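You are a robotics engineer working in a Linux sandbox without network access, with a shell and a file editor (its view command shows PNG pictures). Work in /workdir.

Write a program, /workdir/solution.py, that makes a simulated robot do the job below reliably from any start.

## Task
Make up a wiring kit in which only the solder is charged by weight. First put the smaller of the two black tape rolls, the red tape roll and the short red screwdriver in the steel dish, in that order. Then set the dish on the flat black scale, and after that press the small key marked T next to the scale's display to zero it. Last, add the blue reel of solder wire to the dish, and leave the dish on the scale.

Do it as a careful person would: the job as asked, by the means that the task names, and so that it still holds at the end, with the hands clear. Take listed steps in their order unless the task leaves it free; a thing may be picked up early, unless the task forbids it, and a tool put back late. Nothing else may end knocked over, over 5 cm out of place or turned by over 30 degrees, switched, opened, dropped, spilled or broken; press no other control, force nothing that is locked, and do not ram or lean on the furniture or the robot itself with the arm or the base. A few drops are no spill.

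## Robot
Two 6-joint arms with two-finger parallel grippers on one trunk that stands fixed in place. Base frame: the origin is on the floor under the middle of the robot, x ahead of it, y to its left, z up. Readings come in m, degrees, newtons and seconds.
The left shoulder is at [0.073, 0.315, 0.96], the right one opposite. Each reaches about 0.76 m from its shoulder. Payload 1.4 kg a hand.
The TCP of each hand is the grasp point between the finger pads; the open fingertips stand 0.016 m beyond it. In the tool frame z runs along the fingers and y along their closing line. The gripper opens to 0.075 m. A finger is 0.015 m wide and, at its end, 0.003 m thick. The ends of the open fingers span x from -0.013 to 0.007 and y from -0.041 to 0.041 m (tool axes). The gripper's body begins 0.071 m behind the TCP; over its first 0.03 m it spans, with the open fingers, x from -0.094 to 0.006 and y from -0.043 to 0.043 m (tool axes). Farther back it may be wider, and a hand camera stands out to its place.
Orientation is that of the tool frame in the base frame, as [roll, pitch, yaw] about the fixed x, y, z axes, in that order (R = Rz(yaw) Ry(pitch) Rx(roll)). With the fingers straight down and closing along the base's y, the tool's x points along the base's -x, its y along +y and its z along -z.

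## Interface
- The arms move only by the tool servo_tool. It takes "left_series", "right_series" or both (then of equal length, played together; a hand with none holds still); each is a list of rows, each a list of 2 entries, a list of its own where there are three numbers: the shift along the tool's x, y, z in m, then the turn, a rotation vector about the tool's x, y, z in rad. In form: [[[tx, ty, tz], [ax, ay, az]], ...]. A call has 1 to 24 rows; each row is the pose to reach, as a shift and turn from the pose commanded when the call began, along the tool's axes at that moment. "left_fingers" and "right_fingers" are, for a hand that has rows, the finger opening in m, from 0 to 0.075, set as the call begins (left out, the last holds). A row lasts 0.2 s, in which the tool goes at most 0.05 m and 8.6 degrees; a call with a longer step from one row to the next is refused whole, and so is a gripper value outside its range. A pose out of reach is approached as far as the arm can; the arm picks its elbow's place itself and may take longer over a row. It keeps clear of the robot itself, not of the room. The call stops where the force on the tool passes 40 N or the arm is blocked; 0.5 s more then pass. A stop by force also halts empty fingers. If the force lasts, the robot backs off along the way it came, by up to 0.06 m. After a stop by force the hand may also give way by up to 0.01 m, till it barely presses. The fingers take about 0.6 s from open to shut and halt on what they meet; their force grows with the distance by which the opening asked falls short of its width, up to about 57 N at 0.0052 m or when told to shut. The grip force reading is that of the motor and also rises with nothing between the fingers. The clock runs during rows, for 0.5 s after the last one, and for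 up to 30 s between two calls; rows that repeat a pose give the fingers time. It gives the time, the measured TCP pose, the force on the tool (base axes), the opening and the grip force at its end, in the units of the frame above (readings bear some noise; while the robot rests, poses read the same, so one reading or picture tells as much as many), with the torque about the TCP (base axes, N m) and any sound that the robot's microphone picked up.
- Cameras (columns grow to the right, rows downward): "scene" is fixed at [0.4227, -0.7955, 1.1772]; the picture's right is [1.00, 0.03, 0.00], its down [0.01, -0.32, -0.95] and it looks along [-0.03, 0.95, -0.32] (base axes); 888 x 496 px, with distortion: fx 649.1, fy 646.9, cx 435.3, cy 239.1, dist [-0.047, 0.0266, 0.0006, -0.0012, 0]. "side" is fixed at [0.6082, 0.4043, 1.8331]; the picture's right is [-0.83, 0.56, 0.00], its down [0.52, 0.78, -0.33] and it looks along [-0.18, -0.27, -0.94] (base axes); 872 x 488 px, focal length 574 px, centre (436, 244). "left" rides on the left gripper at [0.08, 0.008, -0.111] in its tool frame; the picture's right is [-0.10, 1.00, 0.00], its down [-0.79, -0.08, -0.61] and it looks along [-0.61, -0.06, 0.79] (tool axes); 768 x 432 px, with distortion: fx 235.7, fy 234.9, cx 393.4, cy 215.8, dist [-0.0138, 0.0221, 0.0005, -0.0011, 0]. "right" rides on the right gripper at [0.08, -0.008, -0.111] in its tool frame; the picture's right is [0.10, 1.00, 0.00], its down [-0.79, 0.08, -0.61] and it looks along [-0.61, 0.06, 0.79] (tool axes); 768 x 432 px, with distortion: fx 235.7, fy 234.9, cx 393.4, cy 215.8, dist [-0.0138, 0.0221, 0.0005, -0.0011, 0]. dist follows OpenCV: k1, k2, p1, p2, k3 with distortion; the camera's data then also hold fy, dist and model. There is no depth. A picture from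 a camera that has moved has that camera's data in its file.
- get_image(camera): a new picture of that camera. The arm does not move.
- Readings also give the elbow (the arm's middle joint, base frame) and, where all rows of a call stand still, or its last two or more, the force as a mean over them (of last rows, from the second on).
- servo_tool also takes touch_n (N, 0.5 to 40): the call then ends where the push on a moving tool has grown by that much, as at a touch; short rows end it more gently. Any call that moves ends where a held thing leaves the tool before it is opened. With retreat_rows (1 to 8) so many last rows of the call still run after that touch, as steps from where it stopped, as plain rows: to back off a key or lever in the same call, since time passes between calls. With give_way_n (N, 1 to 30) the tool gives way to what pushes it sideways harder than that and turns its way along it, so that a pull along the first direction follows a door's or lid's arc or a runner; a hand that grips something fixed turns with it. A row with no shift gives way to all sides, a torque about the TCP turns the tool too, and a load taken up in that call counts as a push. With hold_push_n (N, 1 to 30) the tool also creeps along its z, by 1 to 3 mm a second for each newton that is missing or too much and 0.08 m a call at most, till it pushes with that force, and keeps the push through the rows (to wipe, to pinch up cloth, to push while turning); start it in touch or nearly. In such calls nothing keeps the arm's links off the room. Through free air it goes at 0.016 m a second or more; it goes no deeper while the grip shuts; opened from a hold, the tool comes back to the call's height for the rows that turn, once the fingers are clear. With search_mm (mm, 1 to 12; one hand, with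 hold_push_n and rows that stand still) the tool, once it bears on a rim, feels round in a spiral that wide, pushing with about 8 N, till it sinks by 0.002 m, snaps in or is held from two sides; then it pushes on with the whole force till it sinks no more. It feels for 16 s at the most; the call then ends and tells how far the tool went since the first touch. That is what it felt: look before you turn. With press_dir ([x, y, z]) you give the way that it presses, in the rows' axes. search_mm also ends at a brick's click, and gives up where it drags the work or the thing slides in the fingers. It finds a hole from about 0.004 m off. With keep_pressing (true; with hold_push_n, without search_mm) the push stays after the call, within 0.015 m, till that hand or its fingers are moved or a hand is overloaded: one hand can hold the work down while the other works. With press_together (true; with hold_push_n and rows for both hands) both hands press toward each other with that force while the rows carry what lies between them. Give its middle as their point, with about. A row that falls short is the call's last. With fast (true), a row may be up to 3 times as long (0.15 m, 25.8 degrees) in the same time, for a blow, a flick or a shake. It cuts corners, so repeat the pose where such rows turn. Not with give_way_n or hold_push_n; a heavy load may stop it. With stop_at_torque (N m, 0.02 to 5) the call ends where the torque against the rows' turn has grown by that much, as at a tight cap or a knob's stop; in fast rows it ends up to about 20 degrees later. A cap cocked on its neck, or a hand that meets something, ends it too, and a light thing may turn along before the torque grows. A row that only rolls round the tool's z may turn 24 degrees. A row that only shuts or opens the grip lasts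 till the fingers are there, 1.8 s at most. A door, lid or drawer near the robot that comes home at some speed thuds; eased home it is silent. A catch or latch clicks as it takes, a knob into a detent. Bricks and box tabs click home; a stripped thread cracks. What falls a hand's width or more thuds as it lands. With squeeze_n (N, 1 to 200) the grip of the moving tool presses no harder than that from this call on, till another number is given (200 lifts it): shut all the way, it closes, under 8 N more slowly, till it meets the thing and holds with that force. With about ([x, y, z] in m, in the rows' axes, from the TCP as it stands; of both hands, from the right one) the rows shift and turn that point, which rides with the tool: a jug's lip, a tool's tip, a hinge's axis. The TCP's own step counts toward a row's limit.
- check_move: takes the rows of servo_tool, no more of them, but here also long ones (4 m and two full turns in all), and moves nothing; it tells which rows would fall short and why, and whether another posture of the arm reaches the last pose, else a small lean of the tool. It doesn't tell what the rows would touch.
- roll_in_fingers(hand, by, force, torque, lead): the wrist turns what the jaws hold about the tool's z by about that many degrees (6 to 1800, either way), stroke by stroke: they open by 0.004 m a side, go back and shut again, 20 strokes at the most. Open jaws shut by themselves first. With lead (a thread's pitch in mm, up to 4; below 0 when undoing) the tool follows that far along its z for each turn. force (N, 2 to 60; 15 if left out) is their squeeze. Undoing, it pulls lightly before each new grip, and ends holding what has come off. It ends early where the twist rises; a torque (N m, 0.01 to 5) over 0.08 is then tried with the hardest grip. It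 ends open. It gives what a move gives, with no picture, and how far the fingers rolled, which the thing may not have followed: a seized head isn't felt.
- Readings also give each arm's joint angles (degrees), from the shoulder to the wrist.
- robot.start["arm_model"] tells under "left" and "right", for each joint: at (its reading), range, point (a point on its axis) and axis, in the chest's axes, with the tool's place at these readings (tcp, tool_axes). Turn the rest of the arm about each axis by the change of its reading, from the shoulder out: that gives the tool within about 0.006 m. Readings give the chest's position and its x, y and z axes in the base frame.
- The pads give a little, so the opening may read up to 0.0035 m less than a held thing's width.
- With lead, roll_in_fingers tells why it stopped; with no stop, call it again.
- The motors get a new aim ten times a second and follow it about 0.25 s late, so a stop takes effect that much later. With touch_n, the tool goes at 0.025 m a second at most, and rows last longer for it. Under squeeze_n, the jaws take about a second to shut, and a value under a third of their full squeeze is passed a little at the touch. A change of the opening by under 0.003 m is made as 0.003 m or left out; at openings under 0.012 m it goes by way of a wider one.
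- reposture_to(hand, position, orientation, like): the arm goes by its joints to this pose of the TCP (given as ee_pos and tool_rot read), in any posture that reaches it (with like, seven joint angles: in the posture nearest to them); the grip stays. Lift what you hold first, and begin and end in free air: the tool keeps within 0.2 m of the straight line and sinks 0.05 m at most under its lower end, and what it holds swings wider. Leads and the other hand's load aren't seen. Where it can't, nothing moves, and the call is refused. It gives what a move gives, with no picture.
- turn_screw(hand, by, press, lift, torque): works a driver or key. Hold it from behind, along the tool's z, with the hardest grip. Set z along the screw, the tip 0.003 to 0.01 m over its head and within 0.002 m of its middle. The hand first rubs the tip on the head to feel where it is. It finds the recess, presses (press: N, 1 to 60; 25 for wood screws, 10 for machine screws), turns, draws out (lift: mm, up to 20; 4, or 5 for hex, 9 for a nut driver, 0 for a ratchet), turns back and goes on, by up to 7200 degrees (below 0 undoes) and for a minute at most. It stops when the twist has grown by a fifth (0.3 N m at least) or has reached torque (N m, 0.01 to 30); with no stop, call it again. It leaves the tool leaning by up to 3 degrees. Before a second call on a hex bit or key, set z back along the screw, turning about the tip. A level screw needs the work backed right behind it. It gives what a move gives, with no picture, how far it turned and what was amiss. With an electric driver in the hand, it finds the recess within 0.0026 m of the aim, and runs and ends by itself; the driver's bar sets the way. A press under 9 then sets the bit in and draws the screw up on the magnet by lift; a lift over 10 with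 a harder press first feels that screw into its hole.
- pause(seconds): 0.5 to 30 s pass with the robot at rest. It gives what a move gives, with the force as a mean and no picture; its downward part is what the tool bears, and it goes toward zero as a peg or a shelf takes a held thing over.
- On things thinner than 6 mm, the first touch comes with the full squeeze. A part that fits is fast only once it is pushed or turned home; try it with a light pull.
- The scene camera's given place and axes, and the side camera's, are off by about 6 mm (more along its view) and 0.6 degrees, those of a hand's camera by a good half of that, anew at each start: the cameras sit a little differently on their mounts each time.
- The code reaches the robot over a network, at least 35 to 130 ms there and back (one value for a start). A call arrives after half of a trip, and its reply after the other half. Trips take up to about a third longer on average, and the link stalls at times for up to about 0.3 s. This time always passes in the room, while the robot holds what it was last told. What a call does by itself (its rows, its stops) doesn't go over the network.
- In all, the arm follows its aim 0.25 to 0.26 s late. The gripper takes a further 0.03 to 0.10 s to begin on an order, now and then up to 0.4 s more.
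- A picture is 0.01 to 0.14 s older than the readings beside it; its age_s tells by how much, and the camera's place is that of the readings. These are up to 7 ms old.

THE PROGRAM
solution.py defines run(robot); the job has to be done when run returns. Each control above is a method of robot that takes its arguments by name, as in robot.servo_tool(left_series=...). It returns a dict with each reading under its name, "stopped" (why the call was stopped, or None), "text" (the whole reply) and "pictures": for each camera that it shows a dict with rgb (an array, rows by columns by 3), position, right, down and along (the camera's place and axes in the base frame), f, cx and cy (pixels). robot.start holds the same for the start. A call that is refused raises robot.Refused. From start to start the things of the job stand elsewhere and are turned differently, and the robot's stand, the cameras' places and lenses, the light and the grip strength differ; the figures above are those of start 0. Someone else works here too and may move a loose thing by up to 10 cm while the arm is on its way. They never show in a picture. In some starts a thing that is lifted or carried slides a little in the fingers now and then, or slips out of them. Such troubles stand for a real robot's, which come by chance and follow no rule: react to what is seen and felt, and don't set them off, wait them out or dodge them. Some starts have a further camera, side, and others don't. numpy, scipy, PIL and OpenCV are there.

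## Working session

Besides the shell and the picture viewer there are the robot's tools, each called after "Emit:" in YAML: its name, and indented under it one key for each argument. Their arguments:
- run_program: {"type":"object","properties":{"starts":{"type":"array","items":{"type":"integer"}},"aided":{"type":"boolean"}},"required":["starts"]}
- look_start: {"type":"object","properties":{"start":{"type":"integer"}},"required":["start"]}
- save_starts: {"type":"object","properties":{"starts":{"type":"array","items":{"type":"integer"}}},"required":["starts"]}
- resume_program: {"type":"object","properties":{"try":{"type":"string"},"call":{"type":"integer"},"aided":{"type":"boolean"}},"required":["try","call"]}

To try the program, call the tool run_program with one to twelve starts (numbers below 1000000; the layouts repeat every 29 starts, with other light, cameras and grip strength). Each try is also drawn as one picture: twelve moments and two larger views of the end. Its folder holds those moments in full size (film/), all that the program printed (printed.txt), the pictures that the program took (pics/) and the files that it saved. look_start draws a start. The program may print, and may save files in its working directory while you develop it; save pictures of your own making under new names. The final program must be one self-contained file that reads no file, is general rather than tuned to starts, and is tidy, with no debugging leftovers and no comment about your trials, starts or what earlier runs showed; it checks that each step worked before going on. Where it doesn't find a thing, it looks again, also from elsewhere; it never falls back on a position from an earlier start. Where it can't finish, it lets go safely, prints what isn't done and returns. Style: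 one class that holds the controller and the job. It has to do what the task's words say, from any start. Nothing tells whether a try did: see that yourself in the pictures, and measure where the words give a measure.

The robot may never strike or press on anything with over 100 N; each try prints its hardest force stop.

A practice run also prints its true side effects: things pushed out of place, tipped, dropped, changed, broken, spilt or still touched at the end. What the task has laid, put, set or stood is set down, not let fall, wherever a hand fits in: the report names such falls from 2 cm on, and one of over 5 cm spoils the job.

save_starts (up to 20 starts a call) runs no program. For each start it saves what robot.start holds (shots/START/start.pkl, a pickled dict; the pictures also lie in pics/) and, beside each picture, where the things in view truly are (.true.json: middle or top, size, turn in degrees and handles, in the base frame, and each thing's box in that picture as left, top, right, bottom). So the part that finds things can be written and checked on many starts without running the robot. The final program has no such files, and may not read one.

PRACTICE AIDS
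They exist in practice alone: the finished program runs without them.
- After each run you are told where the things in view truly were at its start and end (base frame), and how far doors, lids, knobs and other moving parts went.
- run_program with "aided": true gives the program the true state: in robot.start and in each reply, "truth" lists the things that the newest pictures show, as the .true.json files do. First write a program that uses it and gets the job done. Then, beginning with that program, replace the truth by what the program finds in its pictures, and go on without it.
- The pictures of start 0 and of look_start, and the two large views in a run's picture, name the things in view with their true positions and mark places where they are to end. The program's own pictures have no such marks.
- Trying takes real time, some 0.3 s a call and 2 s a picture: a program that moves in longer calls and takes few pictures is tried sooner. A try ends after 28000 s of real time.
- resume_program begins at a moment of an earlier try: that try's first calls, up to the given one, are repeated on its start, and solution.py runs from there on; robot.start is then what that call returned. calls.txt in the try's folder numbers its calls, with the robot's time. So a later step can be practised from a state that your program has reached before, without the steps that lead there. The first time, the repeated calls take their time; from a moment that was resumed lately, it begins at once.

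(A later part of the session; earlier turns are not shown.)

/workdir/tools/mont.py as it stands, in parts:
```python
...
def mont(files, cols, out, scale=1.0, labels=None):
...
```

```bash
cd /workdir && sed -n 900,1329p solution.py
```

```text
        lowest = min(start[2, 3], goal[2, 3])
        rise, pull = lattice(np.arange(0, 0.15, 0.015), [0, 0.03, 0.07]).T[:, :, None, None]
        inward = unit((arm.points[0] - line[:, :3, 3]) * [1, 1, 0])
        paths = shifted(line, raised * (np.maximum(lowest + rise - line[:, 2:3, 3], 0) * UP + pull * inward))
        margin, detour = (0.04, 15) if loaded else (0.055, 8)
        costs = self.strain(hand, paths).max(1) + detour * (rise + pull).ravel()
        closeness = crowding(paths, self.outline(hand, self.gap(hand)), self.obstacles(), self.bench, margin)
        costs += (2.5 * closeness.max(2) + closeness.sum(2) / 10).sum(1)
        if not loaded:                                          # cords and wires are too thin to show in the map
            sweeps = norm(np.diff(paths[..., :2, 3], axis=1), axis=2)
            costs += 200 * (sweeps * np.maximum(self.bench + 0.16 - paths[:, 1:, 2, 3], 0)).sum(1)
        self.servo(hand, self.command_for(hand, paths[costs.argmin()]), 0.08 if loaded else 0.15)

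    def viewpoint(self, hand, target, radius, earlier):
        """A free pose from which the hand's camera sees the target well, from another side than the earlier views."""
        arm, tool = self.arms[hand], self.tool(hand)
        spread = np.linspace(-0.14, 0.14, 8)
        places = lattice(target[0] + spread, target[1] + spread, self.bench + np.array([0.14, 0.18]))[:, None]
        turns = bearing(target - arm.points[0]) + np.arange(-90, 91, 30)
        if self.holds(hand):
            turns = level_pose([0, 0, 0], turns - bearing(tool[:3, 1]) + 90) @ tool
        else:
            turns = tool_pose([0, 0, 0], *lattice(turns, [0, 15, 30], [-25, 0, 25]).T)
        poses = make_pose(turns[:, :3, :3], places).reshape(-1, 4, 4)
        camera = Record(pose=arm.mount, lens=arm.view.lens, dist=arm.view.dist, rgb=arm.view.rgb)
        clear = clear_part(camera, arm.mount, self.blinds(hand))
        round_target = transform(np.linalg.inv(poses), target + ring(radius + 0.01, 12))
        seen = sample(clear, project(camera, round_target)).mean(1)
        offsets = (poses @ arm.mount)[:, :3, 3] - target
        costs = -4 * seen ** 3 * np.sqrt(view_worth(offsets))
        costs += 0.3 * norm(difference(poses, tool) * [3, 3, 3, 1, 1, 1], axis=1)
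        for view in earlier:
            costs += 8 * np.maximum(0.55 - norm(unit(offsets) - unit(view.pose[:3, 3] - target), axis=1), 0)
        costs += self.strain(hand, poses)
        best = np.argsort(costs)[:800]
        poses, obstacles = poses[best], self.obstacles()
        costs = costs[best] + crowding(poses, self.outline(hand, self.gap(hand)), obstacles, self.bench, 0.04).sum(1)
        sight = target + offsets[best, None] * np.linspace(0.3, 0.8, 12)[:, None]
        costs += 2 * np.isfinite(obstacles.query(sight, distance_upper_bound=0.012)[0]).any(1)
        return poses[costs.argmin()]

    def nearest_hand(self, point):
        return min(HANDS, key=lambda hand: norm(self.arms[hand].points[0] - point))

    def plan_grasp(self, name):
        """Hand, pose and opening to take a thing from its sides, with the fingertips just over what it lies on."""
        thing, pose = THINGS[name], self.poses[name]
        hand, opening = self.nearest_hand(self.poses["dish"][:3, 3]), min(2 * thing.radius + 0.02, OPEN)
        if thing.turns == 1:
            angles = lattice(np.arange(0, 360, 10), np.arange(0, 45, 8), [0])
        else:
            headings = bearing(pose[:3, 0]) + np.array([-5, 0, 5, 180])
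            angles = lattice(headings, np.arange(0, 58, 3), np.arange(-12, 13, 6))
        turns = tool_pose([0, 0, 0], *angles.T)
        corners = lattice([FINGER[0][1], FINGER_BACK], [-opening / 2, opening / 2], [FINGER_END])
        lowest = transform(turns, corners - PAD)[..., 2].min(1)
        middle = pose[:3, 3] + (0.008 * pose[:3, 0] if thing.turns > 1 else 0)      # a grip on the butt shoots it out
        grasps = shifted(turns, middle + np.outer(thing.spare - thing.height - lowest, UP) - turns[:, :3, :3] @ PAD)
        costs = self.goal_costs(hand, grasps, opening, name) + (angles[:, 1] / 30) ** 2 + (angles[:, 2] / 12) ** 2
        if name == "reel":                                      # its wire must not come between pad and reel
            wire = transform(np.linalg.inv(grasps) @ pose, WIRE)
            room = np.maximum(thing.radius - np.abs(wire[..., 1]), wire[..., 0] - FINGER_BACK).min(1)
            costs += (np.maximum(0.02 - room, 0) / 0.005) ** 2
        return hand, grasps[costs.argmin()], opening

    def pinches(self, dish):
        """Poses with the dish's wall between the fingers: a row for each place on the rim, a column for each grip."""
        grips = lattice(np.arange(0, 360, 15), [-1, 1], np.arange(0, 31, 10)).reshape(24, -1, 3)
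        around, side, lean = np.moveaxis(grips, -1, 0)
        depth = 0.0104 - 0.006 * np.sin(np.radians(lean[..., None]))
        wall = (np.interp(depth, [0, DISH_DEPTH], [DISH_RIM, DISH_FLOOR]) - 0.003) * direction(around) - depth * UP
        turns = tool_pose([0, 0, 0], around + 90 * side, lean, -DISH_FLARE * side)
        return dish @ shifted(turns, wall - turns[..., :3, :3] @ PINCH)

    def plan_pinch(self):
        """Hand, pose and opening to take the dish by its wall such that it can be set on the scale as well."""
        plans = []
        here, there = self.pinches(self.poses["dish"]), self.pinches(self.seats_on_scale()[0, 0])
        for hand in HANDS:
            take, leave = (self.goal_costs(hand, poses.reshape(-1, 4, 4), NARROW, "dish").reshape(poses.shape[:2])
                           + self.strain(hand, shifted(poses, 0.08 * UP)) / 3 for poses in (here, there))
            costs = take + leave.min(0)
            plans.append((costs.min(), hand, here.reshape(-1, 4, 4)[costs.argmin()], NARROW))
        return min(plans, key=lambda plan: plan[0])[1:]

    def seats_on_scale(self):
        """Poses for the dish on the scale, clear of display and key: a row for each spot, a column for each turn."""
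        spots = SCALE_MIDDLE + patch([0, -0.012], [0.015, 0.005, 0.025]) + THINGS["dish"].height * UP
        return level_pose(transform(self.poses["scale"], spots)[:, None], np.arange(0, 360, 10))

    def seats_in_dish(self, name):
        """Poses for a thing in the dish: the rolls at its far wall, the screwdriver on them, the reel beside."""
        thing, dish = THINGS[name], self.poses["dish"]
        black, red = self.poses["black tape"][:3, 3], self.poses["red tape"][:3, 3]
        if name == "screwdriver":
            turns = bearing(black - red) + np.array([0, -8, 8])
            short = 0.01 * unit(red - black)                    # it slides on toward its blade as it touches down
            seats = np.r_[level_pose(red + short, turns), level_pose(black - short, turns + 180)]
            return shifted(seats, 0.015 * UP + 0.002 * unit((red + black - 2 * dish[:3, 3]) * [1, 1, 0]))
        spots = patch(*[np.arange(-0.045, 0.046, 0.001)] * 2)
        room = DISH_FLOOR - norm(spots, axis=1) + 0.009 * (name == "reel")      # the sloping wall guides it in
        spots = transform(dish, spots + (thing.height - DISH_DEPTH) * UP)
        for other in self.contents():
            solid = transform(self.poses[other], THINGS[other].solid)
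            room = np.minimum(room, cdist(spots[:, :2], solid[:, :2]).min(1))
        if name in ROLL_SIDES:
            wish = direction(bearing(dish[:3, 3]) + self.outward * ROLL_SIDES[name])
            room = np.minimum(room, thing.radius + 0.003) + 0.2 * spots @ wish
        elif room.max() < thing.radius - 0.004 and norm((self.poses["screwdriver"][:3, 3] - red)[:2]) > 0.03:
            return level_pose(red + thing.height * UP, np.arange(0, 360, 10))   # the screwdriver has taken its room
        return level_pose(spots[room.argmax()], np.arange(0, 360, 10))

    def plan_release(self, seats, *ignored):
        """Hand, pose and opening to leave the held thing at one of these poses."""
        hand, goals = self.held.hand, seats.reshape(-1, 4, 4) @ np.linalg.inv(self.held.pose)
        opening = max(self.gap(hand) + 0.012, NARROW)
        costs = self.goal_costs(hand, goals, opening, *ignored)
        costs += 0.5 * norm(difference(goals, self.tool(hand))[:, 3:], axis=1)
        return hand, goals[costs.argmin()], opening

    def plan_press(self):
        """Hand and pose to set the shut fingers' tips on the key."""
        key = transform(self.poses["scale"], KEY[None])[0]
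        hand, angles = self.nearest_hand(key), lattice(np.arange(0, 360, 15), [0, 8, 16, 24], [-16, -8, 0, 8, 16])
        turns = tool_pose([0, 0, 0], *angles.T)
        goals = shifted(turns, key - turns[:, :3, :3] @ [0.001, 0, FINGER_END])
        costs = self.goal_costs(hand, goals, 0, "scale") + (norm(angles[:, 1:], axis=1) / 15) ** 2
        costs += crowding(goals, gripper_outline(0), self.obstacles("scale"), 0, 0.04).sum(1) / 4
        return hand, goals[costs.argmin()]


    # --------------------------------------------------------------- finding

    def seek(self):
        """Survey the bench, each time from new places, till all missing things are seen. Returns the views."""
        if self.held:
            self.put_back()
        views = []
        for variant in range(3):
            views = sorted(views + self.survey(variant), key=lambda view: view.hand)
            if self.landmarks is None:
                self.calibrate(views)
            for view in views:
                add_channels(view, self.bench)
            for name in sorted(self.missing):
                pose, score = search(THINGS[name], views, region(*WORKSPACE, self.levels(name)[:2]))
                leniency = 0 if name in self.poses else 0.05 * variant      # at first, each must be on the bench
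                if score > THINGS[name].sure - leniency:
                    self.poses[name] = pose
                    self.missing.remove(name)
            if not self.missing:
                return views
        if self.clutter is None or not self.missing <= set(self.contents()):
            raise LookupError("nowhere to be seen: " + ", ".join(sorted(self.missing)))
        print("Not on the bench, so taken to lie covered or upset in the dish:", ", ".join(sorted(self.missing)))
        self.hidden |= self.missing
        self.missing.clear()
        return views

    def take_stock(self):
        """Find the things of the job and map the rest."""
        views = self.seek()
        for name, tilt in (("dish", 0.02), ("scale", 0)):
            reach = [0.001, 0.001, 0.002, tilt, tilt, 0]
            self.poses[name] = refine(THINGS[name].cues, self.poses[name], views, reach)[0]
        self.outward = np.sign(self.poses["scale"][1, 3] - self.poses["dish"][1, 3])
        self.clutter = find_clutter(views, self.bench)
        for name, pose in self.poses.items():
            distance = KDTree(transform(pose, THINGS[name].solid)[:, :2]).query(self.clutter[:, :2])[0]
            self.clutter = self.clutter[(distance > 0.007) | (self.clutter[:, 2] > pose[2, 3] + 0.04)]

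    def levels(self, name):
        """Heights at which a thing's origin may be: on the bench, or on one or two flat things."""
        return self.bench + THINGS[name].height + np.array([0, 0.016, 0.033])

    def note_pose(self, name, pose):
        """Remember where a thing is; what it carries goes with it."""
        motion = pose @ np.linalg.inv(self.poses[name])
        carries = name == "dish" or name == "scale" and self.dish_on_scale()
        for each in {name, "dish", *self.contents()} if carries else {name}:
            self.poses[each] = motion @ self.poses[each]

    def confirm(self, name, view):
        """Whether this view shows the thing where it is thought to be; small shifts are taken over."""
        if name == "scale" and self.held:                       # the dish hides all but an edge or two
            return shows_edge(self.poses[name], view)
        pose, score = refine(THINGS[name].cues, self.poses[name], [view], [0.002, 0.002, 0, 0, 0, 0])
        needed = 0.5 if self.held else {"screwdriver": 0.3, "dish": 0.45}.get(name, 0.5)      # seen at a flat angle
        if score < needed or norm(pose[:3, 3] - self.poses[name][:3, 3]) > 0.006:
            return False
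        self.note_pose(name, blend(self.poses[name], pose, 0.7))
        return True

    def look_around(self, place, radius, views):
        """Add a view of a place from a new side, taken by the hand at work or else by the nearest."""
        hand = self.held.hand if self.held else self.nearest_hand(place)
        self.make_room(hand)
        self.travel(hand, self.viewpoint(hand, place, radius, views))
        views.append(self.look(hand))

    def find(self, name):
        """Look for a thing around its last known place from several sides, ever wider. Returns the views."""
        thing, before = THINGS[name], self.poses[name]
        views, middle, levels = [], before[:3, 3], self.levels(name)
        levels = np.r_[before[2, 3], levels[np.abs(levels - before[2, 3]) > 0.006]]
        for count in range(SIGHTS):
            self.look_around(middle, thing.radius, views)
            reach = 0.13 + 0.04 * count
            pose, score = search(thing, views, region(before[:2, 3] - reach, before[:2, 3] + reach, levels))
            if score > thing.sure:
                if count:
                    self.note_pose(name, make_pose(before[:3, :3], pose[:3, 3]) if name == "dish" else pose)
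                    return views
                middle = pose[:3, 3]
        self.missing.add(name)
        raise RuntimeError(f"the {name} is not to be seen")

    def spot_in_dish(self, name, views):
        """Whether these views show a thing at its place in the dish or elsewhere in it; its pose is taken over."""
        thing = COVERED.get(name, THINGS[name])
        pose, score = refine(thing.cues, self.poses[name], views, [0.003, 0.003, 0, 0, 0, 0.1 * (thing.turns > 1)])
        places = region([-DISH_FLOOR] * 2, [DISH_FLOOR] * 2, thing.height - DISH_DEPTH + np.array([0, 0.014]))
        places = transform(self.poses["dish"], places[norm(places[:, :2], axis=1) < DISH_FLOOR - thing.radius + 0.01])
        if name == "screwdriver":                               # the red roll's wall looks much like its handle
            places = places[np.abs(norm(places[:, :2] - self.poses["red tape"][:2, 3], axis=1) - 0.025) > 0.013]
        elsewhere = search(thing, views, places)
        if elsewhere[1] > score + (0.12 if score > thing.faint else 0):
            pose, score = elsewhere
        if score > thing.faint:
            self.poses[name] = pose
            self.missing.discard(name)
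        return score > thing.faint

    def inspect_dish(self):
        """Find the dish anew, and in it all that it should hold; glare can hide a thing from one side."""
        self.target = "dish"
        views = self.find("dish")
        unseen = {name for name in self.contents() if not self.spot_in_dish(name, views)} - self.hidden
        while unseen and len(views) < SIGHTS:
            self.look_around(self.poses["dish"][:3, 3], DISH_RIM, views)
            unseen = {name for name in unseen if not self.spot_in_dish(name, views[-2:])}
        self.missing |= unseen
        if self.missing:
            raise RuntimeError("not to be seen in the dish: " + ", ".join(sorted(self.missing)))

    # -------------------------------------------------------------- handling

    def fail(self, goal, reason):
        """Give up this goal; later plans keep away from it."""
        self.failed.append(goal)
        raise RuntimeError(reason)

    def approach(self, name, hand, goal, opening):
        """Hover over a goal at a thing and make sure that the thing is still there. Returns the corrected goal."""
        self.target, before, hover = name, self.poses[name], self.above(hand, goal, HOVER)
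        self.make_room(hand)
        self.travel(hand, hover)
        if not self.held:
            self.fingers(hand, opening)
        if norm(self.settle(hand, hover, 0.003)) > 0.02:
            self.fail(goal, f"the hand is held back on its way to the {name}")
        found_again = norm(self.doubted.pop(name, np.inf) - before[:3, 3]) < 0.006      # so it is only hard to see
        if not self.confirm(name, self.look(hand)) and not found_again:
            self.doubted[name] = before[:3, 3]
            raise RuntimeError(f"the {name} is not seen at its place")
        return self.poses[name] @ np.linalg.inv(before) @ goal

    def lower(self, hand, goal, push):
        """Come down on the goal in short steps. Returns how far above it the tool was held up."""
        for height in (0.028, 0.012):
            if self.tool(hand)[2, 3] > goal[2, 3] + height:
                self.settle(hand, self.above(hand, goal, height), 0.002, push)
        return -self.settle(hand, goal, push=push)[2]

    def rise(self, hand):
        """Take up the weight of what the hand holds, then go up."""
        way = np.array([self.above(hand, self.tool(hand), height) for height in (0, HOVER + 0.005)])
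        self.servo(hand, self.command_for(hand, way), 0.07 if self.has("dish") else 0.04)

    def pick(self, name, plan):
        """Take a thing and lift it, unless it is in the hand already."""
        if self.has(name):
            return
        if self.held:
            self.put_back()
        hand, goal, opening = plan()
        goal = self.approach(name, hand, goal, opening)
        self.zeroed &= name == "reel" or "reel" in self.contents()
        width = 0.009 if name == "dish" else 2 * THINGS[name].radius
        gaps = np.linspace(width + 0.0035, width - 0.006, 4)    # by and by, so that nothing is jolted
        if name == "screwdriver":                               # wide fingers could come to stand on its neighbours
            self.lower(hand, self.above(hand, goal, 0.006), FIRM)
            self.fingers(hand, gaps[0])
        if self.lower(hand, goal, FIRM) > 0.007:
            self.fail(goal, f"the fingers meet something on the way to the {name}")
        for gap in (*gaps[gaps > 0.005], 0, 0):                 # the jaws leave out small steps, and may start late
            self.fingers(hand, gap)
        firm = self.reply[hand + "_gripper_force"] > GRIP_FORCE
        if not (firm and max(width - 0.008, EMPTY) < self.gap(hand) < width + 0.0005):
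            self.fingers(hand, opening)
            self.fail(goal, f"the fingers do not hold the {name} as they should")
        grip = np.linalg.inv(self.tool(hand)) @ self.poses[name]
        grip[1, 3] *= name == "dish"
        self.held = Record(name=name, hand=hand, pose=grip, weight=THINGS[name].weight, troubled=False)
        self.rise(hand)
        self.check_grip()

    def check_grip(self):
        if self.gap(self.held.hand) < EMPTY:
            raise RuntimeError(f"the {self.held.name} has slipped out")

    def set_down(self, hand, goal, opening, allowance):
        """Lower the held thing till it rests, at most so far above the goal; let it take its weight and leave it."""
        self.check_grip()
        name = self.held.name
        if self.lower(hand, shifted(goal, -0.002 * UP), FIRM if name == "dish" else GENTLE) > allowance:
            self.fail(goal, f"the {name} meets something on its way down")
        self.note_pose(name, goal @ self.held.pose)
        self.held = None
        self.servo(hand, [self.command_for(hand, self.tool(hand))], 0.03)
        self.fingers(hand, opening)
        self.rise(hand)
        self.fingers(hand, OPEN)

    def put_back(self):
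        """Set the held thing down where it was taken."""
        hand, goal, opening = self.plan_release(self.poses[self.held.name])
        self.travel(hand, shifted(goal, HOVER * UP))
        self.set_down(hand, goal, opening, np.inf)

    def recover(self):
        """After a mishap: get the hand clear, and look again for what it has lost or was heading for."""
        hand, name = self.active, self.target
        if self.clutter is None:
            return
        if self.held and self.gap(hand) < EMPTY:
            name = self.held.name
            below = (self.tool(hand) @ self.held.pose)[:3, 3] - self.poses[name][:3, 3]
            self.note_pose(name, shifted(self.poses[name], below * [1, 1, 0]))
            self.held = None
        if not self.held and self.gap(hand) > EMPTY:
            self.fingers(hand, self.gap(hand) + 0.01)
        if self.tool(hand)[2, 3] < self.bench + 0.1:
            self.rise(hand)
        if not self.held:
            self.fingers(hand, OPEN)
        elif self.held.troubled or self.has("dish"):            # the dish would hide too much from the camera
            self.put_back()
        else:
            self.held.troubled = True
        if name in self.missing or self.has(name):
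            return
        if name == "dish":
            self.inspect_dish()
        else:
            self.find(name)

    # --------------------------------------------------------------- the job

    def put_in_dish(self, name):
        self.pick(name, partial(self.plan_grasp, name))
        hand, goal, opening = self.plan_release(self.seats_in_dish(name))
        self.set_down(hand, self.approach("dish", hand, goal, opening), opening, 0.024)
        self.inspect_dish()

    def move_dish(self):
        self.pick("dish", self.plan_pinch)
        hand, goal, opening = self.plan_release(self.seats_on_scale(), "scale")
        self.set_down(hand, self.approach("scale", hand, goal, opening), opening, 0.05)
        self.inspect_dish()
        if not self.dish_on_scale():
            raise RuntimeError("the dish does not stand on the scale")

    def zero_scale(self):
        hand, goal = self.plan_press()
        goal = self.approach("scale", hand, goal, 0)
        self.lower(hand, shifted(goal, 0.004 * UP), FIRM)
        self.settle(hand, shifted(goal, -0.008 * UP))
        if self.reply[hand + "_contact_force"][2] < KEY_FORCE:
            self.settle(hand, shifted(goal, -0.008 * UP), push=1.5 * FIRM)
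        self.rise(hand)
        self.fingers(hand, OPEN)
        views = []
        while not self.zeroed:
            if len(views) == 3:
                self.fail(goal, "the display does not show zero")
            self.look_around(self.poses["scale"][:3, 3], 0.03, views)
            self.zeroed = shows_zero(self.poses["scale"], views[-1])
        self.inspect_dish()

    def undone(self):
        """The steps that are still to do, in their order."""
        mapped = self.clutter is not None
        inside = self.contents() if mapped else []
        steps = {} if mapped else {"survey the bench": self.take_stock}
        if self.missing:
            steps["find the " + ", ".join(sorted(self.missing))] = self.seek
        steps |= {f"put the {name} in the dish": partial(self.put_in_dish, name) for name in KIT if name not in inside}
        if not mapped or not self.dish_on_scale():
            steps["set the dish on the scale"] = self.move_dish
        if not self.zeroed:
            steps["zero the scale"] = self.zero_scale
        if "reel" not in inside:
            steps["add the solder reel to the dish"] = partial(self.put_in_dish, "reel")
        return steps

    def attempt(self, action):
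        """Whether an action ran through; if not, say why."""
        try:
            action()
        except (RuntimeError, LookupError, ValueError, cv2.error, self.robot.Refused) as mishap:
            print("Mishap:", mishap)
            self.mishaps += MISHAPS if isinstance(mishap, LookupError) else 1
            return False
        return True

    def work(self):
        """Do the first step that is still to do, over and over; then leave the hands empty and clear."""
        while self.undone() and self.mishaps < MISHAPS:
            if not self.attempt(next(iter(self.undone().values()))):
                self.attempt(self.recover)
        if self.held:
            self.attempt(self.put_back)
        for hand in HANDS:
            self.attempt(partial(self.park, hand))
        print("Not done: " + "; ".join(self.undone()) if self.undone() else "The wiring kit is made up.")


def run(robot):
    WiringKit(robot).work()
```

Emit:
run_program:
  starts: [137,138,139,140,141,142]

```text
start 137: the program ran to its end; ended at 724 s after 404 calls; force stops 0; side effects: none; picture: runs/040_start137/film.png
truly, at the start (base frame, m): insulating tape middle [0.543, 0.258, 0.786], turned -90.0 degrees; steel parts dish middle [0.424, 0.277, 0.783], turned -92.0 degrees; insulating tape middle [0.552, 0.245, 0.768], turned -90.0 degrees; short screwdriver middle [0.732, 0.253, 0.77], turned -99.0 degrees; kitchen scale middle [0.515, -0.227, 0.769], turned 101.0 degrees; kitchen scale tare button middle [0.589, -0.157, 0.779], slid to -0.0 (shut 0.0, open 0.002); solder reel middle [0.462, -0.059, 0.783], turned -78.0 degrees; handle rest middle [0.439, 0.08, 0.808], turned -152.0 degrees; soldering iron middle [0.559, 0.145, 0.837], turned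 28.0 degrees; guitar string middle [0.502, 0.527, 0.777]; guitar string middle [0.501, 0.459, 0.767]; guitar string middle [0.488, 0.703, 0.815]; guitar string middle [0.491, 0.707, 0.813]; guitar string middle [0.483, 0.716, 0.814]; slip-joint pliers handle middle [0.545, 0.096, 0.768], turned to 0.0 degrees (shut 0.0, open 28.0); guitar string middle [0.543, 0.541, 0.776]
truly, at the end (base frame, m): insulating tape middle [0.531, -0.253, 0.801], turned -53.0 degrees; steel parts dish middle [0.498, -0.234, 0.799], turned -99.0 degrees; insulating tape middle [0.5, -0.203, 0.8], turned -139.0 degrees; short screwdriver middle [0.517, -0.22, 0.817], turned -146.0 degrees; kitchen scale middle [0.515, -0.227, 0.769], turned 101.0 degrees; kitchen scale tare button middle [0.589, -0.157, 0.779], slid to -0.0 (shut 0.0, open 0.002); solder reel middle [0.475, -0.268, 0.815], turned -115.0 degrees; string offcut middle [0.464, 0.538, 0.763]; guitar string middle [0.502, 0.527, 0.777]; guitar string middle [0.501, 0.459, 0.767]; guitar string middle [0.543, 0.541, 0.776]; guitar string middle [0.488, 0.703, 0.815]; guitar string middle [0.491, 0.707, 0.813]; guitar string middle [0.483, 0.716, 0.814]; guitar neck middle [0.579, 0.51, 0.781], turned -33.0 degrees
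truly, parts that move: kitchen scale tare button slides from 0 (shut) to 2 (open) mm: -0 at the start, -0 to 2 on the way, -0 at the end; slip-joint pliers handle turns from 0 (shut) to 28 (open) degrees: 0 at the start, 0 to 0 on the way, 0 at the end; sixth tuner key turns from 0 (shut) to 360 (open) degrees: -0 at the start, -0 to -0 on the way, 0 at the end; long-nose pliers handle turns from 0 (shut) to 28 (open) degrees: -0 at the start, -0 to -0 on the way, -0 at the end; fifth tuner key turns from 0 (shut) to 360 (open) degrees: -0 at the start, -0 to -0 on the way, 0 at the end; third tuner key turns from 0 (shut) to 360 (open) degrees: -0 at the start, -0 to -0 on the way, 0 at the end; second tuner key turns from 0 (shut) to 360 (open) degrees: -0 at the start, -0 to -0 on the way, 0 at the end; fourth tuner key turns from 0 (shut) to 360 (open) degrees: -0 at the start, -0 to -0 on the way, 0 at the end
Mishap: the red tape is not seen at its place
Mishap: the dish is not seen at its place
Mishap: the dish is not to be seen
Mishap: the dish is not seen at its place
The wiring kit is made up.

start 138: the program ran to its end; ended at 450 s after 250 calls; force stops 0; side effects: none; picture: runs/040_start138/film.png
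truly, at the start (base frame, m): insulating tape middle [0.543, 0.258, 0.786], turned -90.0 degrees; steel parts dish middle [0.424, 0.277, 0.783], turned -92.0 degrees; insulating tape middle [0.552, 0.245, 0.768], turned -90.0 degrees; short screwdriver middle [0.732, 0.253, 0.77], turned -99.0 degrees; kitchen scale middle [0.476, -0.242, 0.769], turned 87.0 degrees; kitchen scale tare button middle [0.565, -0.192, 0.779], slid to -0.0 (shut 0.0, open 0.002); solder reel middle [0.481, -0.059, 0.783], turned 102.0 degrees; handle rest middle [0.439, 0.08, 0.808], turned -152.0 degrees; guitar string middle [0.502, 0.527, 0.777]; guitar string middle [0.501, 0.459, 0.767]; soldering iron middle [0.559, 0.145, 0.837], turned 28.0 degrees; guitar string middle [0.488, 0.703, 0.815]; guitar string middle [0.49, 0.707, 0.813]; guitar string middle [0.483, 0.716, 0.814]; guitar string middle [0.543, 0.541, 0.776]; guitar neck middle [0.579, 0.51, 0.781], turned -33.0 degrees
truly, at the end (base frame, m): insulating tape middle [0.482, -0.263, 0.801], turned -72.0 degrees; steel parts dish middle [0.452, -0.24, 0.799], turned -115.0 degrees; insulating tape middle [0.462, -0.21, 0.8], turned -64.0 degrees; short screwdriver middle [0.475, -0.234, 0.819], turned -145.0 degrees; kitchen scale middle [0.476, -0.242, 0.769], turned 87.0 degrees; kitchen scale tare button middle [0.565, -0.192, 0.779], slid to -0.0 (shut 0.0, open 0.002); solder reel middle [0.426, -0.257, 0.815], turned 55.0 degrees; string offcut middle [0.464, 0.538, 0.763]; guitar string middle [0.502, 0.527, 0.777]; guitar string middle [0.501, 0.459, 0.767]; guitar string middle [0.543, 0.541, 0.776]; guitar string middle [0.488, 0.703, 0.815]; guitar string middle [0.49, 0.707, 0.813]; guitar string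 middle [0.483, 0.716, 0.814]; guitar neck middle [0.579, 0.51, 0.781], turned -33.0 degrees
truly, parts that move: kitchen scale tare button slides from 0 (shut) to 2 (open) mm: -0 at the start, -0 to 2 on the way, -0 at the end; sixth tuner key turns from 0 (shut) to 360 (open) degrees: -0 at the start, -0 to -0 on the way, -0 at the end; long-nose pliers handle turns from 0 (shut) to 28 (open) degrees: -0 at the start, -0 to -0 on the way, -0 at the end; fifth tuner key turns from 0 (shut) to 360 (open) degrees: -0 at the start, -0 to -0 on the way, -0 at the end; slip-joint pliers handle turns from 0 (shut) to 28 (open) degrees: 0 at the start, 0 to 0 on the way, 0 at the end; third tuner key turns from 0 (shut) to 360 (open) degrees: -0 at the start, -0 to -0 on the way, -0 at the end; second tuner key turns from 0 (shut) to 360 (open) degrees: -0 at the start, -0 to -0 on the way, -0 at the end; fourth tuner key turns from 0 (shut) to 360 (open) degrees: -0 at the start, -0 to -0 on the way, -0 at the end
The wiring kit is made up.

start 139: the program ran to its end; ended at 439 s after 239 calls; force stops 0; side effects: none; picture: runs/040_start139/film.png
truly, at the start (base frame, m): insulating tape middle [0.543, 0.258, 0.786], turned -90.0 degrees; steel parts dish middle [0.424, 0.277, 0.783], turned -92.0 degrees; insulating tape middle [0.552, 0.245, 0.768], turned -90.0 degrees; short screwdriver middle [0.732, 0.253, 0.77], turned -99.0 degrees; kitchen scale middle [0.49, -0.241, 0.769], turned -24.0 degrees; kitchen scale tare button middle [0.504, -0.342, 0.779], slid to -0.0 (shut 0.0, open 0.002); solder reel middle [0.403, -0.045, 0.783], turned 9.0 degrees; handle rest middle [0.439, 0.08, 0.808], turned -152.0 degrees; guitar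 string middle [0.502, 0.527, 0.777]; guitar string middle [0.501, 0.459, 0.767]; guitar string middle [0.488, 0.703, 0.815]; guitar string middle [0.543, 0.541, 0.776]; guitar string middle [0.491, 0.707, 0.813]; guitar string middle [0.483, 0.716, 0.814]; soldering iron middle [0.559, 0.145, 0.837], turned 28.0 degrees; guitar neck middle [0.579, 0.51, 0.781], turned -33.0 degrees
truly, at the end (base frame, m): insulating tape middle [0.511, -0.246, 0.801], turned -72.0 degrees; steel parts dish middle [0.485, -0.22, 0.799], turned -114.0 degrees; insulating tape middle [0.503, -0.196, 0.8], turned -149.0 degrees; short screwdriver middle [0.506, -0.224, 0.819], turned -171.0 degrees; kitchen scale middle [0.49, -0.241, 0.769], turned -24.0 degrees; kitchen scale tare button middle [0.505, -0.342, 0.779], slid to -0.0 (shut 0.0, open 0.002); solder reel middle [0.457, -0.233, 0.815], turned 50.0 degrees; string offcut middle [0.464, 0.538, 0.763]; guitar string middle [0.502, 0.527, 0.777]; guitar string middle [0.501, 0.459, 0.767]; guitar string middle [0.543, 0.541, 0.776]; guitar string middle [0.488, 0.703, 0.815]; guitar string middle [0.491, 0.707, 0.813]; guitar neck middle [0.579, 0.51, 0.781], turned -33.0 degrees; guitar string middle [0.483, 0.716, 0.814]
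truly, parts that move: kitchen scale tare button slides from 0 (shut) to 2 (open) mm: -0 at the start, -0 to 2 on the way, -0 at the end; long-nose pliers handle turns from 0 (shut) to 28 (open) degrees: -0 at the start, -0 to -0 on the way, -0 at the end; sixth tuner key turns from 0 (shut) to 360 (open) degrees: -0 at the start, -0 to -0 on the way, -0 at the end; fifth tuner key turns from 0 (shut) to 360 (open) degrees: -0 at the start, -0 to -0 on the way, -0 at the end; slip-joint pliers handle turns from 0 (shut) to 28 (open) degrees: 0 at the start, 0 to 0 on the way, 0 at the end; third tuner key turns from 0 (shut) to 360 (open) degrees: -0 at the start, -0 to -0 on the way, -0 at the end; second tuner key turns from 0 (shut) to 360 (open) degrees: -0 at the start, -0 to -0 on the way, -0 at the end
The wiring kit is made up.

start 140: the program ran to its end; ended at 592 s after 324 calls; force stops 0; side effects: none; picture: runs/040_start140/film.png
truly, at the start (base frame, m): insulating tape middle [0.543, 0.258, 0.786], turned -90.0 degrees; steel parts dish middle [0.424, 0.277, 0.783], turned -92.0 degrees; insulating tape middle [0.552, 0.245, 0.768], turned -90.0 degrees; short screwdriver middle [0.732, 0.253, 0.77], turned -99.0 degrees; kitchen scale middle [0.468, -0.219, 0.769], turned 146.0 degrees; kitchen scale tare button middle [0.471, -0.117, 0.779], slid to -0.0 (shut 0.0, open 0.002); solder reel middle [0.414, -0.029, 0.783], turned 5.0 degrees; handle rest middle [0.439, 0.08, 0.808], turned -152.0 degrees; soldering iron middle [0.559, 0.145, 0.837], turned 28.0 degrees; slip-joint pliers middle [0.555, 0.122, 0.768], turned -155.0 degrees; guitar string middle [0.501, 0.459, 0.767]; slip-joint pliers handle middle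 [0.545, 0.096, 0.768], turned to 0.0 degrees (shut 0.0, open 28.0); tape scrap middle [0.597, 0.232, 0.766], turned -90.0 degrees; long-nose pliers handle middle [0.599, 0.298, 0.766], turned to -0.0 degrees (shut 0.0, open 28.0); long-nose pliers middle [0.618, 0.314, 0.766], turned -173.0 degrees; string offcut middle [0.464, 0.538, 0.763]
truly, at the end (base frame, m): insulating tape middle [0.499, -0.231, 0.801], turned -30.0 degrees; steel parts dish middle [0.465, -0.225, 0.799], turned -91.0 degrees; insulating tape middle [0.464, -0.193, 0.8], turned -143.0 degrees; short screwdriver middle [0.486, -0.21, 0.819], turned -124.0 degrees; kitchen scale middle [0.468, -0.219, 0.769], turned 146.0 degrees; kitchen scale tare button middle [0.471, -0.117, 0.779], slid to -0.0 (shut 0.0, open 0.002); solder reel middle [0.445, -0.248, 0.815], turned 74.0 degrees; guitar string middle [0.502, 0.527, 0.777]; guitar string middle [0.501, 0.459, 0.767]; guitar string middle [0.543, 0.541, 0.776]; guitar string middle [0.488, 0.703, 0.815]; guitar neck middle [0.579, 0.51, 0.781], turned -33.0 degrees; guitar string middle [0.491, 0.707, 0.813]; guitar string middle [0.483, 0.716, 0.814]
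truly, parts that move: kitchen scale tare button slides from 0 (shut) to 2 (open) mm: -0 at the start, -0 to 2 on the way, -0 at the end; slip-joint pliers handle turns from 0 (shut) to 28 (open) degrees: 0 at the start, 0 to 0 on the way, 0 at the end; long-nose pliers handle turns from 0 (shut) to 28 (open) degrees: -0 at the start, -0 to -0 on the way, -0 at the end; sixth tuner key turns from 0 (shut) to 360 (open) degrees: -0 at the start, -0 to -0 on the way, -0 at the end; fifth tuner key turns from 0 (shut) to 360 (open) degrees: -0 at the start, -0 to -0 on the way, -0 at the end; third tuner key turns from 0 (shut) to 360 (open) degrees: -0 at the start, -0 to -0 on the way, -0 at the end; second tuner key turns from 0 (shut) to 360 (open) degrees: -0 at the start, -0 to -0 on the way, -0 at the end; fourth tuner key turns from 0 (shut) to 360 (open) degrees: -0 at the start, -0 to -0 on the way, -0 at the end
Mishap: the fingers do not hold the red tape as they should
Mishap: stopped in row 9 (left hand): the held thing left the tool; the commanded pose is now the measured one
Mishap: stopped in row 10 (right hand): the held thing left the tool; the commanded pose is now the measured one
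The wiring kit is made up.

start 141: the program ran to its end; ended at 470 s after 266 calls; force stops 0; side effects: none; picture: runs/040_start141/film.png
truly, at the start (base frame, m): insulating tape middle [0.543, 0.308, 0.786], turned -90.0 degrees; steel parts dish middle [0.424, 0.327, 0.783], turned -92.0 degrees; insulating tape middle [0.552, 0.295, 0.768], turned -90.0 degrees; short screwdriver middle [0.732, 0.303, 0.77], turned -99.0 degrees; kitchen scale middle [0.486, -0.162, 0.769], turned -16.0 degrees; kitchen scale tare button middle [0.516, -0.26, 0.779], slid to -0.0 (shut 0.0, open 0.002); solder reel middle [0.487, 0.021, 0.783], turned -56.0 degrees; handle rest middle [0.439, 0.13, 0.808], turned -152.0 degrees; guitar string middle [0.501, 0.509, 0.767]; guitar string middle [0.502, 0.577, 0.777]; soldering iron middle [0.559, 0.195, 0.837], turned 28.0 degrees; slip-joint pliers handle middle [0.545, 0.146, 0.768], turned to 0.0 degrees (shut 0.0, open 28.0); guitar string middle [0.543, 0.591, 0.776]; slip-joint pliers middle [0.555, 0.172, 0.768], turned -155.0 degrees; guitar neck middle [0.579, 0.56, 0.781], turned -33.0 degrees; guitar string middle [0.488, 0.753, 0.815]
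truly, at the end (base frame, m): insulating tape middle [0.52, -0.164, 0.801], turned -130.0 degrees; steel parts dish middle [0.487, -0.151, 0.799], turned -93.0 degrees; insulating tape middle [0.476, -0.123, 0.8], turned 68.0 degrees; short screwdriver middle [0.494, -0.139, 0.817], turned -135.0 degrees; kitchen scale middle [0.486, -0.162, 0.769], turned -16.0 degrees; kitchen scale tare button middle [0.516, -0.26, 0.779], slid to -0.0 (shut 0.0, open 0.002); solder reel middle [0.47, -0.187, 0.815], turned -90.0 degrees; guitar string middle [0.501, 0.509, 0.767]; guitar string middle [0.502, 0.577, 0.777]; guitar string middle [0.543, 0.591, 0.776]; guitar neck middle [0.579, 0.56, 0.781], turned -33.0 degrees; guitar string middle [0.488, 0.753, 0.815]; guitar string middle [0.491, 0.757, 0.813]; long-nose pliers middle [0.618, 0.364, 0.766], turned -174.0 degrees; soldering iron middle [0.565, 0.197, 0.836], turned 29.0 degrees; long-nose pliers handle middle [0.599, 0.348, 0.766], turned to -0.0 degrees (shut 0.0, open 28.0)
truly, parts that move: kitchen scale tare button slides from 0 (shut) to 2 (open) mm: -0 at the start, -0 to 1.5 on the way, -0 at the end; slip-joint pliers handle turns from 0 (shut) to 28 (open) degrees: 0 at the start, 0 to 0 on the way, 0 at the end; long-nose pliers handle turns from 0 (shut) to 28 (open) degrees: -0 at the start, -0 to -0 on the way, -0 at the end; sixth tuner key turns from 0 (shut) to 360 (open) degrees: -0 at the start, -0 to -0 on the way, -0 at the end; fifth tuner key turns from 0 (shut) to 360 (open) degrees: -0 at the start, -0 to -0 on the way, -0 at the end; second tuner key turns from 0 (shut) to 360 (open) degrees: -0 at the start, -0 to -0 on the way, -0 at the end; fourth tuner key turns from 0 (shut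) to 360 (open) degrees: -0 at the start, -0 to -0 on the way, -0 at the end
The wiring kit is made up.

start 142: the program ran to its end; ended at 463 s after 266 calls; force stops 0; side effects: none; picture: runs/040_start142/film.png
truly, at the start (base frame, m): insulating tape middle [0.543, 0.258, 0.786], turned -90.0 degrees; steel parts dish middle [0.424, 0.277, 0.783], turned -92.0 degrees; insulating tape middle [0.552, 0.245, 0.768], turned -90.0 degrees; short screwdriver middle [0.732, 0.253, 0.77], turned -99.0 degrees; kitchen scale middle [0.522, -0.195, 0.769], turned -10.0 degrees; kitchen scale tare button middle [0.561, -0.289, 0.779], slid to -0.0 (shut 0.0, open 0.002); solder reel middle [0.513, -0.018, 0.783], turned -56.0 degrees; handle rest middle [0.439, 0.08, 0.808], turned -152.0 degrees; soldering iron middle [0.559, 0.145, 0.837], turned 28.0 degrees; guitar string middle [0.502, 0.527, 0.777]; guitar string middle [0.501, 0.459, 0.767]; guitar string middle [0.488, 0.703, 0.815]; guitar string middle [0.49, 0.707, 0.813]; guitar string middle [0.483, 0.716, 0.814]; slip-joint pliers handle middle [0.545, 0.096, 0.768], turned to 0.0 degrees (shut 0.0, open 28.0); guitar string middle [0.543, 0.541, 0.776]
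truly, at the end (base frame, m): insulating tape middle [0.561, -0.188, 0.801], turned -37.0 degrees; steel parts dish middle [0.525, -0.174, 0.799], turned -91.0 degrees; insulating tape middle [0.536, -0.142, 0.8], turned -88.0 degrees; short screwdriver middle [0.537, -0.161, 0.818], turned -171.0 degrees; kitchen scale middle [0.522, -0.195, 0.769], turned -10.0 degrees; kitchen scale tare button middle [0.561, -0.289, 0.779], slid to -0.0 (shut 0.0, open 0.002); solder reel middle [0.504, -0.196, 0.815], turned 66.0 degrees; guitar string middle [0.501, 0.459, 0.767]; guitar string middle [0.502, 0.527, 0.777]; guitar neck middle [0.579, 0.51, 0.781], turned -33.0 degrees; long-nose pliers middle [0.617, 0.314, 0.766], turned -173.0 degrees
truly, parts that move: kitchen scale tare button slides from 0 (shut) to 2 (open) mm: -0 at the start, -0 to 2 on the way, -0 at the end; slip-joint pliers handle turns from 0 (shut) to 28 (open) degrees: 0 at the start, 0 to 0 on the way, 0 at the end; long-nose pliers handle turns from 0 (shut) to 28 (open) degrees: -0 at the start, -0 to -0 on the way, -0 at the end; sixth tuner key turns from 0 (shut) to 360 (open) degrees: -0 at the start, -0 to -0 on the way, -0 at the end; fifth tuner key turns from 0 (shut) to 360 (open) degrees: -0 at the start, -0 to -0 on the way, -0 at the end; second tuner key turns from 0 (shut) to 360 (open) degrees: -0 at the start, -0 to -0 on the way, -0 at the end; third tuner key turns from 0 (shut) to 360 (open) degrees: -0 at the start, -0 to -0 on the way, -0 at the end; fourth tuner key turns from 0 (shut) to 360 (open) degrees: -0 at the start, -0 to -0 on the way, -0 at the end
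The wiring kit is made up.
```

```bash
cd /workdir && cat tools/endpure.py | head -40; python3 tools/endpure.py 040; ls runs/040_start140 runs/040_start140/film; grep -n "left the tool" -B3 -A3 runs/040_start140/calls.txt | cut -c1-260
```

```text
import sys,glob,cv2,numpy as np
sys.path.insert(0,'/workdir/tools'); from mont import mont
# the last two pictures that each try took
ims=[];names=[]
for run in sorted(glob.glob(f'/workdir/runs/{sys.argv[1]}_*')):
    if len(sys.argv)>2 and run.split('start')[1] not in sys.argv[2:]: continue
    F=sorted(glob.glob(run+'/pics/*.png'),key=lambda f:int(f.split('/')[-1].split('_')[0]))[-2:]
    for f in F: ims.append(cv2.imread(f)[:300,130:640]); names.append(run.split('start')[1])
mont(ims,4,'/workdir/view/a.png',0.75,names)
runs/040_start140:
calls.txt
film
film.png
pics
printed.txt
solution.py

runs/040_start140/film:
00_0s.png
01_26s.png
02_50s.png
03_77s.png
04_135s.png
05_168s.png
06_203s.png
07_256s.png
08_322s.png
09_407s.png
10_505s.png
11_592s.png
```

View /workdir/runs/040_start140/film.png

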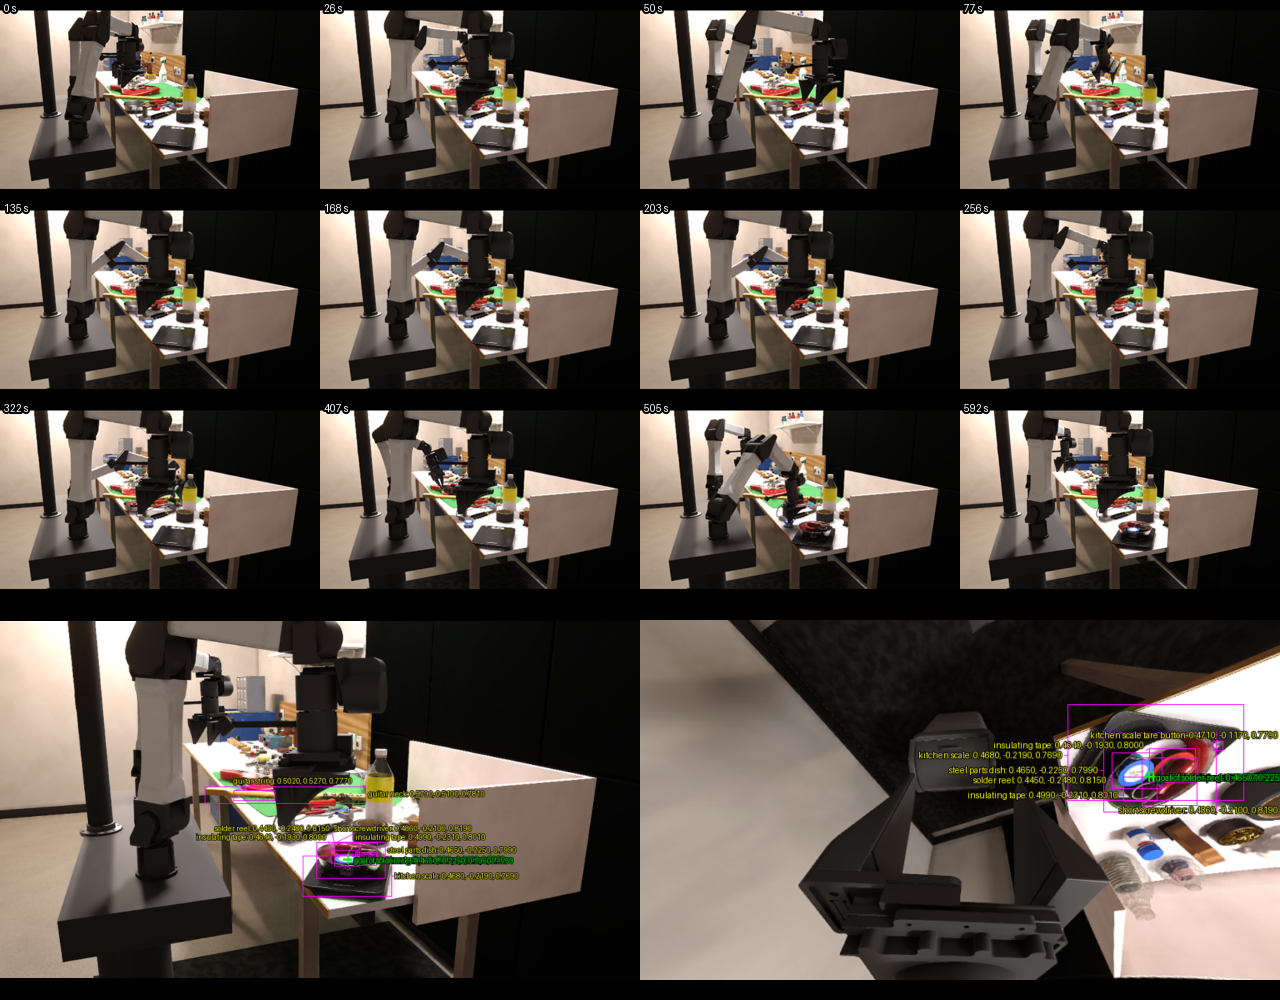

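View /workdir/view/a.png

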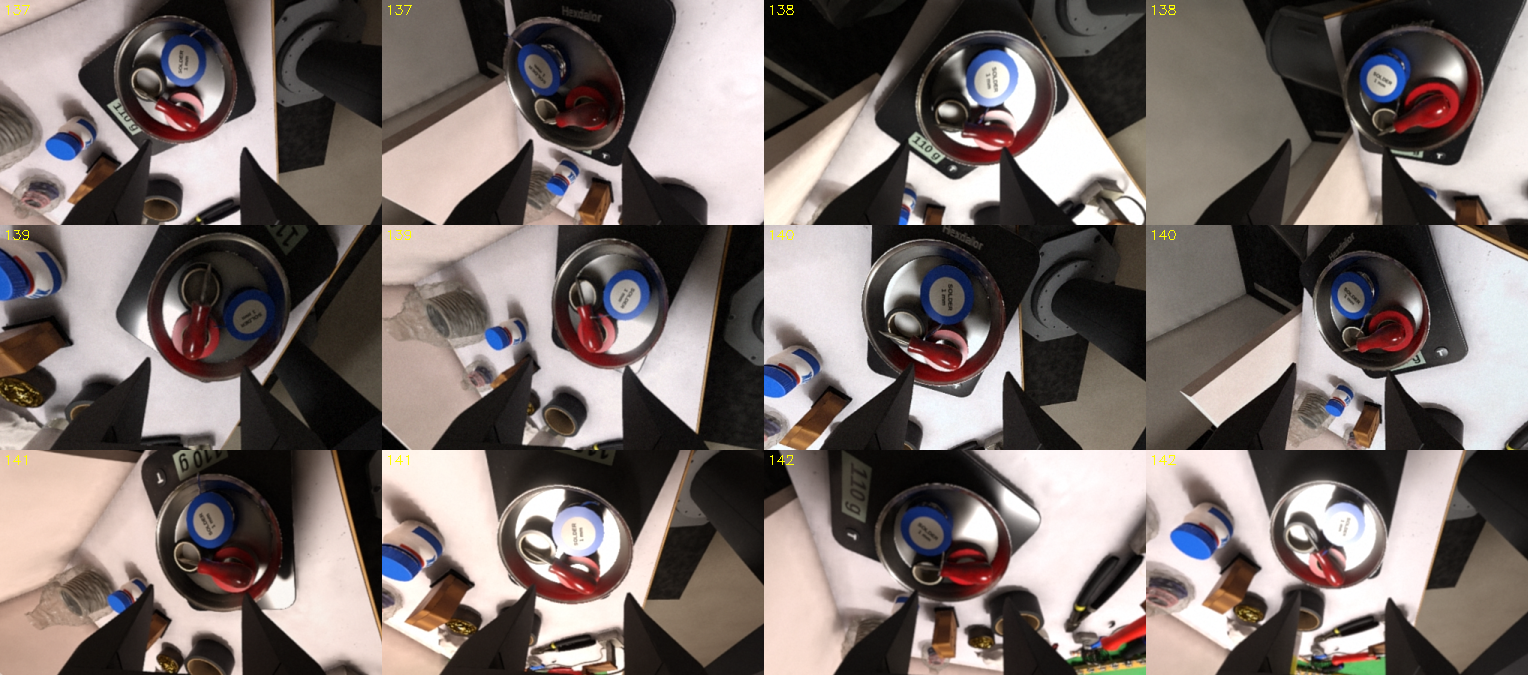

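```bash
cd /workdir && cat runs/040_start140/printed.txt; head -3 runs/040_start140/calls.txt | cut -c1-300; grep -n -i "stop\|repost" runs/040_start140/calls.txt | cut -c1-260; ls runs/040_start140/pics | grep png | tr '\n' ' '
```

```text
Mishap: the fingers do not hold the red tape as they should
Mishap: stopped in row 9 (left hand): the held thing left the tool; the commanded pose is now the measured one
Mishap: stopped in row 10 (right hand): the held thing left the tool; the commanded pose is now the measured one
The wiring kit is made up.
1 2.3 s servo_tool
2 6.3 s servo_tool
3 8.4 s servo_tool
126:126 242.2 s reposture_to
286:286 517.9 s reposture_to
000_left.png 000_right.png 000_scene.png 000_side.png 005_left.png 008_left.png 010_left.png 013_left.png 015_left.png 019_left.png 022_left.png 024_left.png 027_left.png 029_left.png 035_right.png 037_right.png 040_right.png 042_right.png 045_right.png 049_right.png 051_right.png 054_right.png 056_right.png 065_left.png 082_left.png 093_left.png 095_left.png 100_left.png 131_left.png 134_left.png 139_left.png 156_left.png 160_left.png 164_left.png 184_left.png 201_left.png 203_left.png 208_left.png 231_left.png 244_left.png 246_left.png 251_left.png 265_left.png 285_right.png 289_right.png 293_right.png 305_right.png 307_right.png 309_right.png 313_right.png 329_right.png 332_right.png 337_right.png 353_right.png 362_right.png 364_right.png 
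```

```bash
cd /workdir && python3 - <<'E'
import sys,cv2,glob
sys.path.insert(0,'tools'); from mont import mont
r='runs/040_start140/pics/'
N=['100_left','131_left','134_left','139_left','156_left','160_left','305_right','307_right','313_right','329_right','332_right','337_right']
ims=[cv2.imread(r+n+'.png')[:340,100:670] for n in N]; names=['140 '+n for n in N]
F=sorted(glob.glob('runs/040_start139/pics/*right.png'))[-8:-4]
for f in F: ims.append(cv2.imread(f)[:340,100:670]); names.append('139 '+f.split('/')[-1])
mont(ims,4,'view/a.png',0.7,names)
E
sed -n '120,128p;278,288p' runs/040_start140/calls.txt
```

```text
120 234.2 s servo_tool
121 235.5 s servo_tool
122 236.6 s servo_tool
123 237.9 s servo_tool
124 238.7 s servo_tool
125 241.4 s servo_tool
126 242.2 s reposture_to
127 244.5 s servo_tool
128 245.7 s servo_tool
278 506.9 s servo_tool
279 507.9 s servo_tool
280 509.2 s servo_tool
281 510.6 s servo_tool
282 512.1 s servo_tool
283 512.9 s servo_tool
284 513.7 s servo_tool
285 517.1 s servo_tool
286 517.9 s reposture_to
287 520.3 s servo_tool
288 521.7 s servo_tool
```

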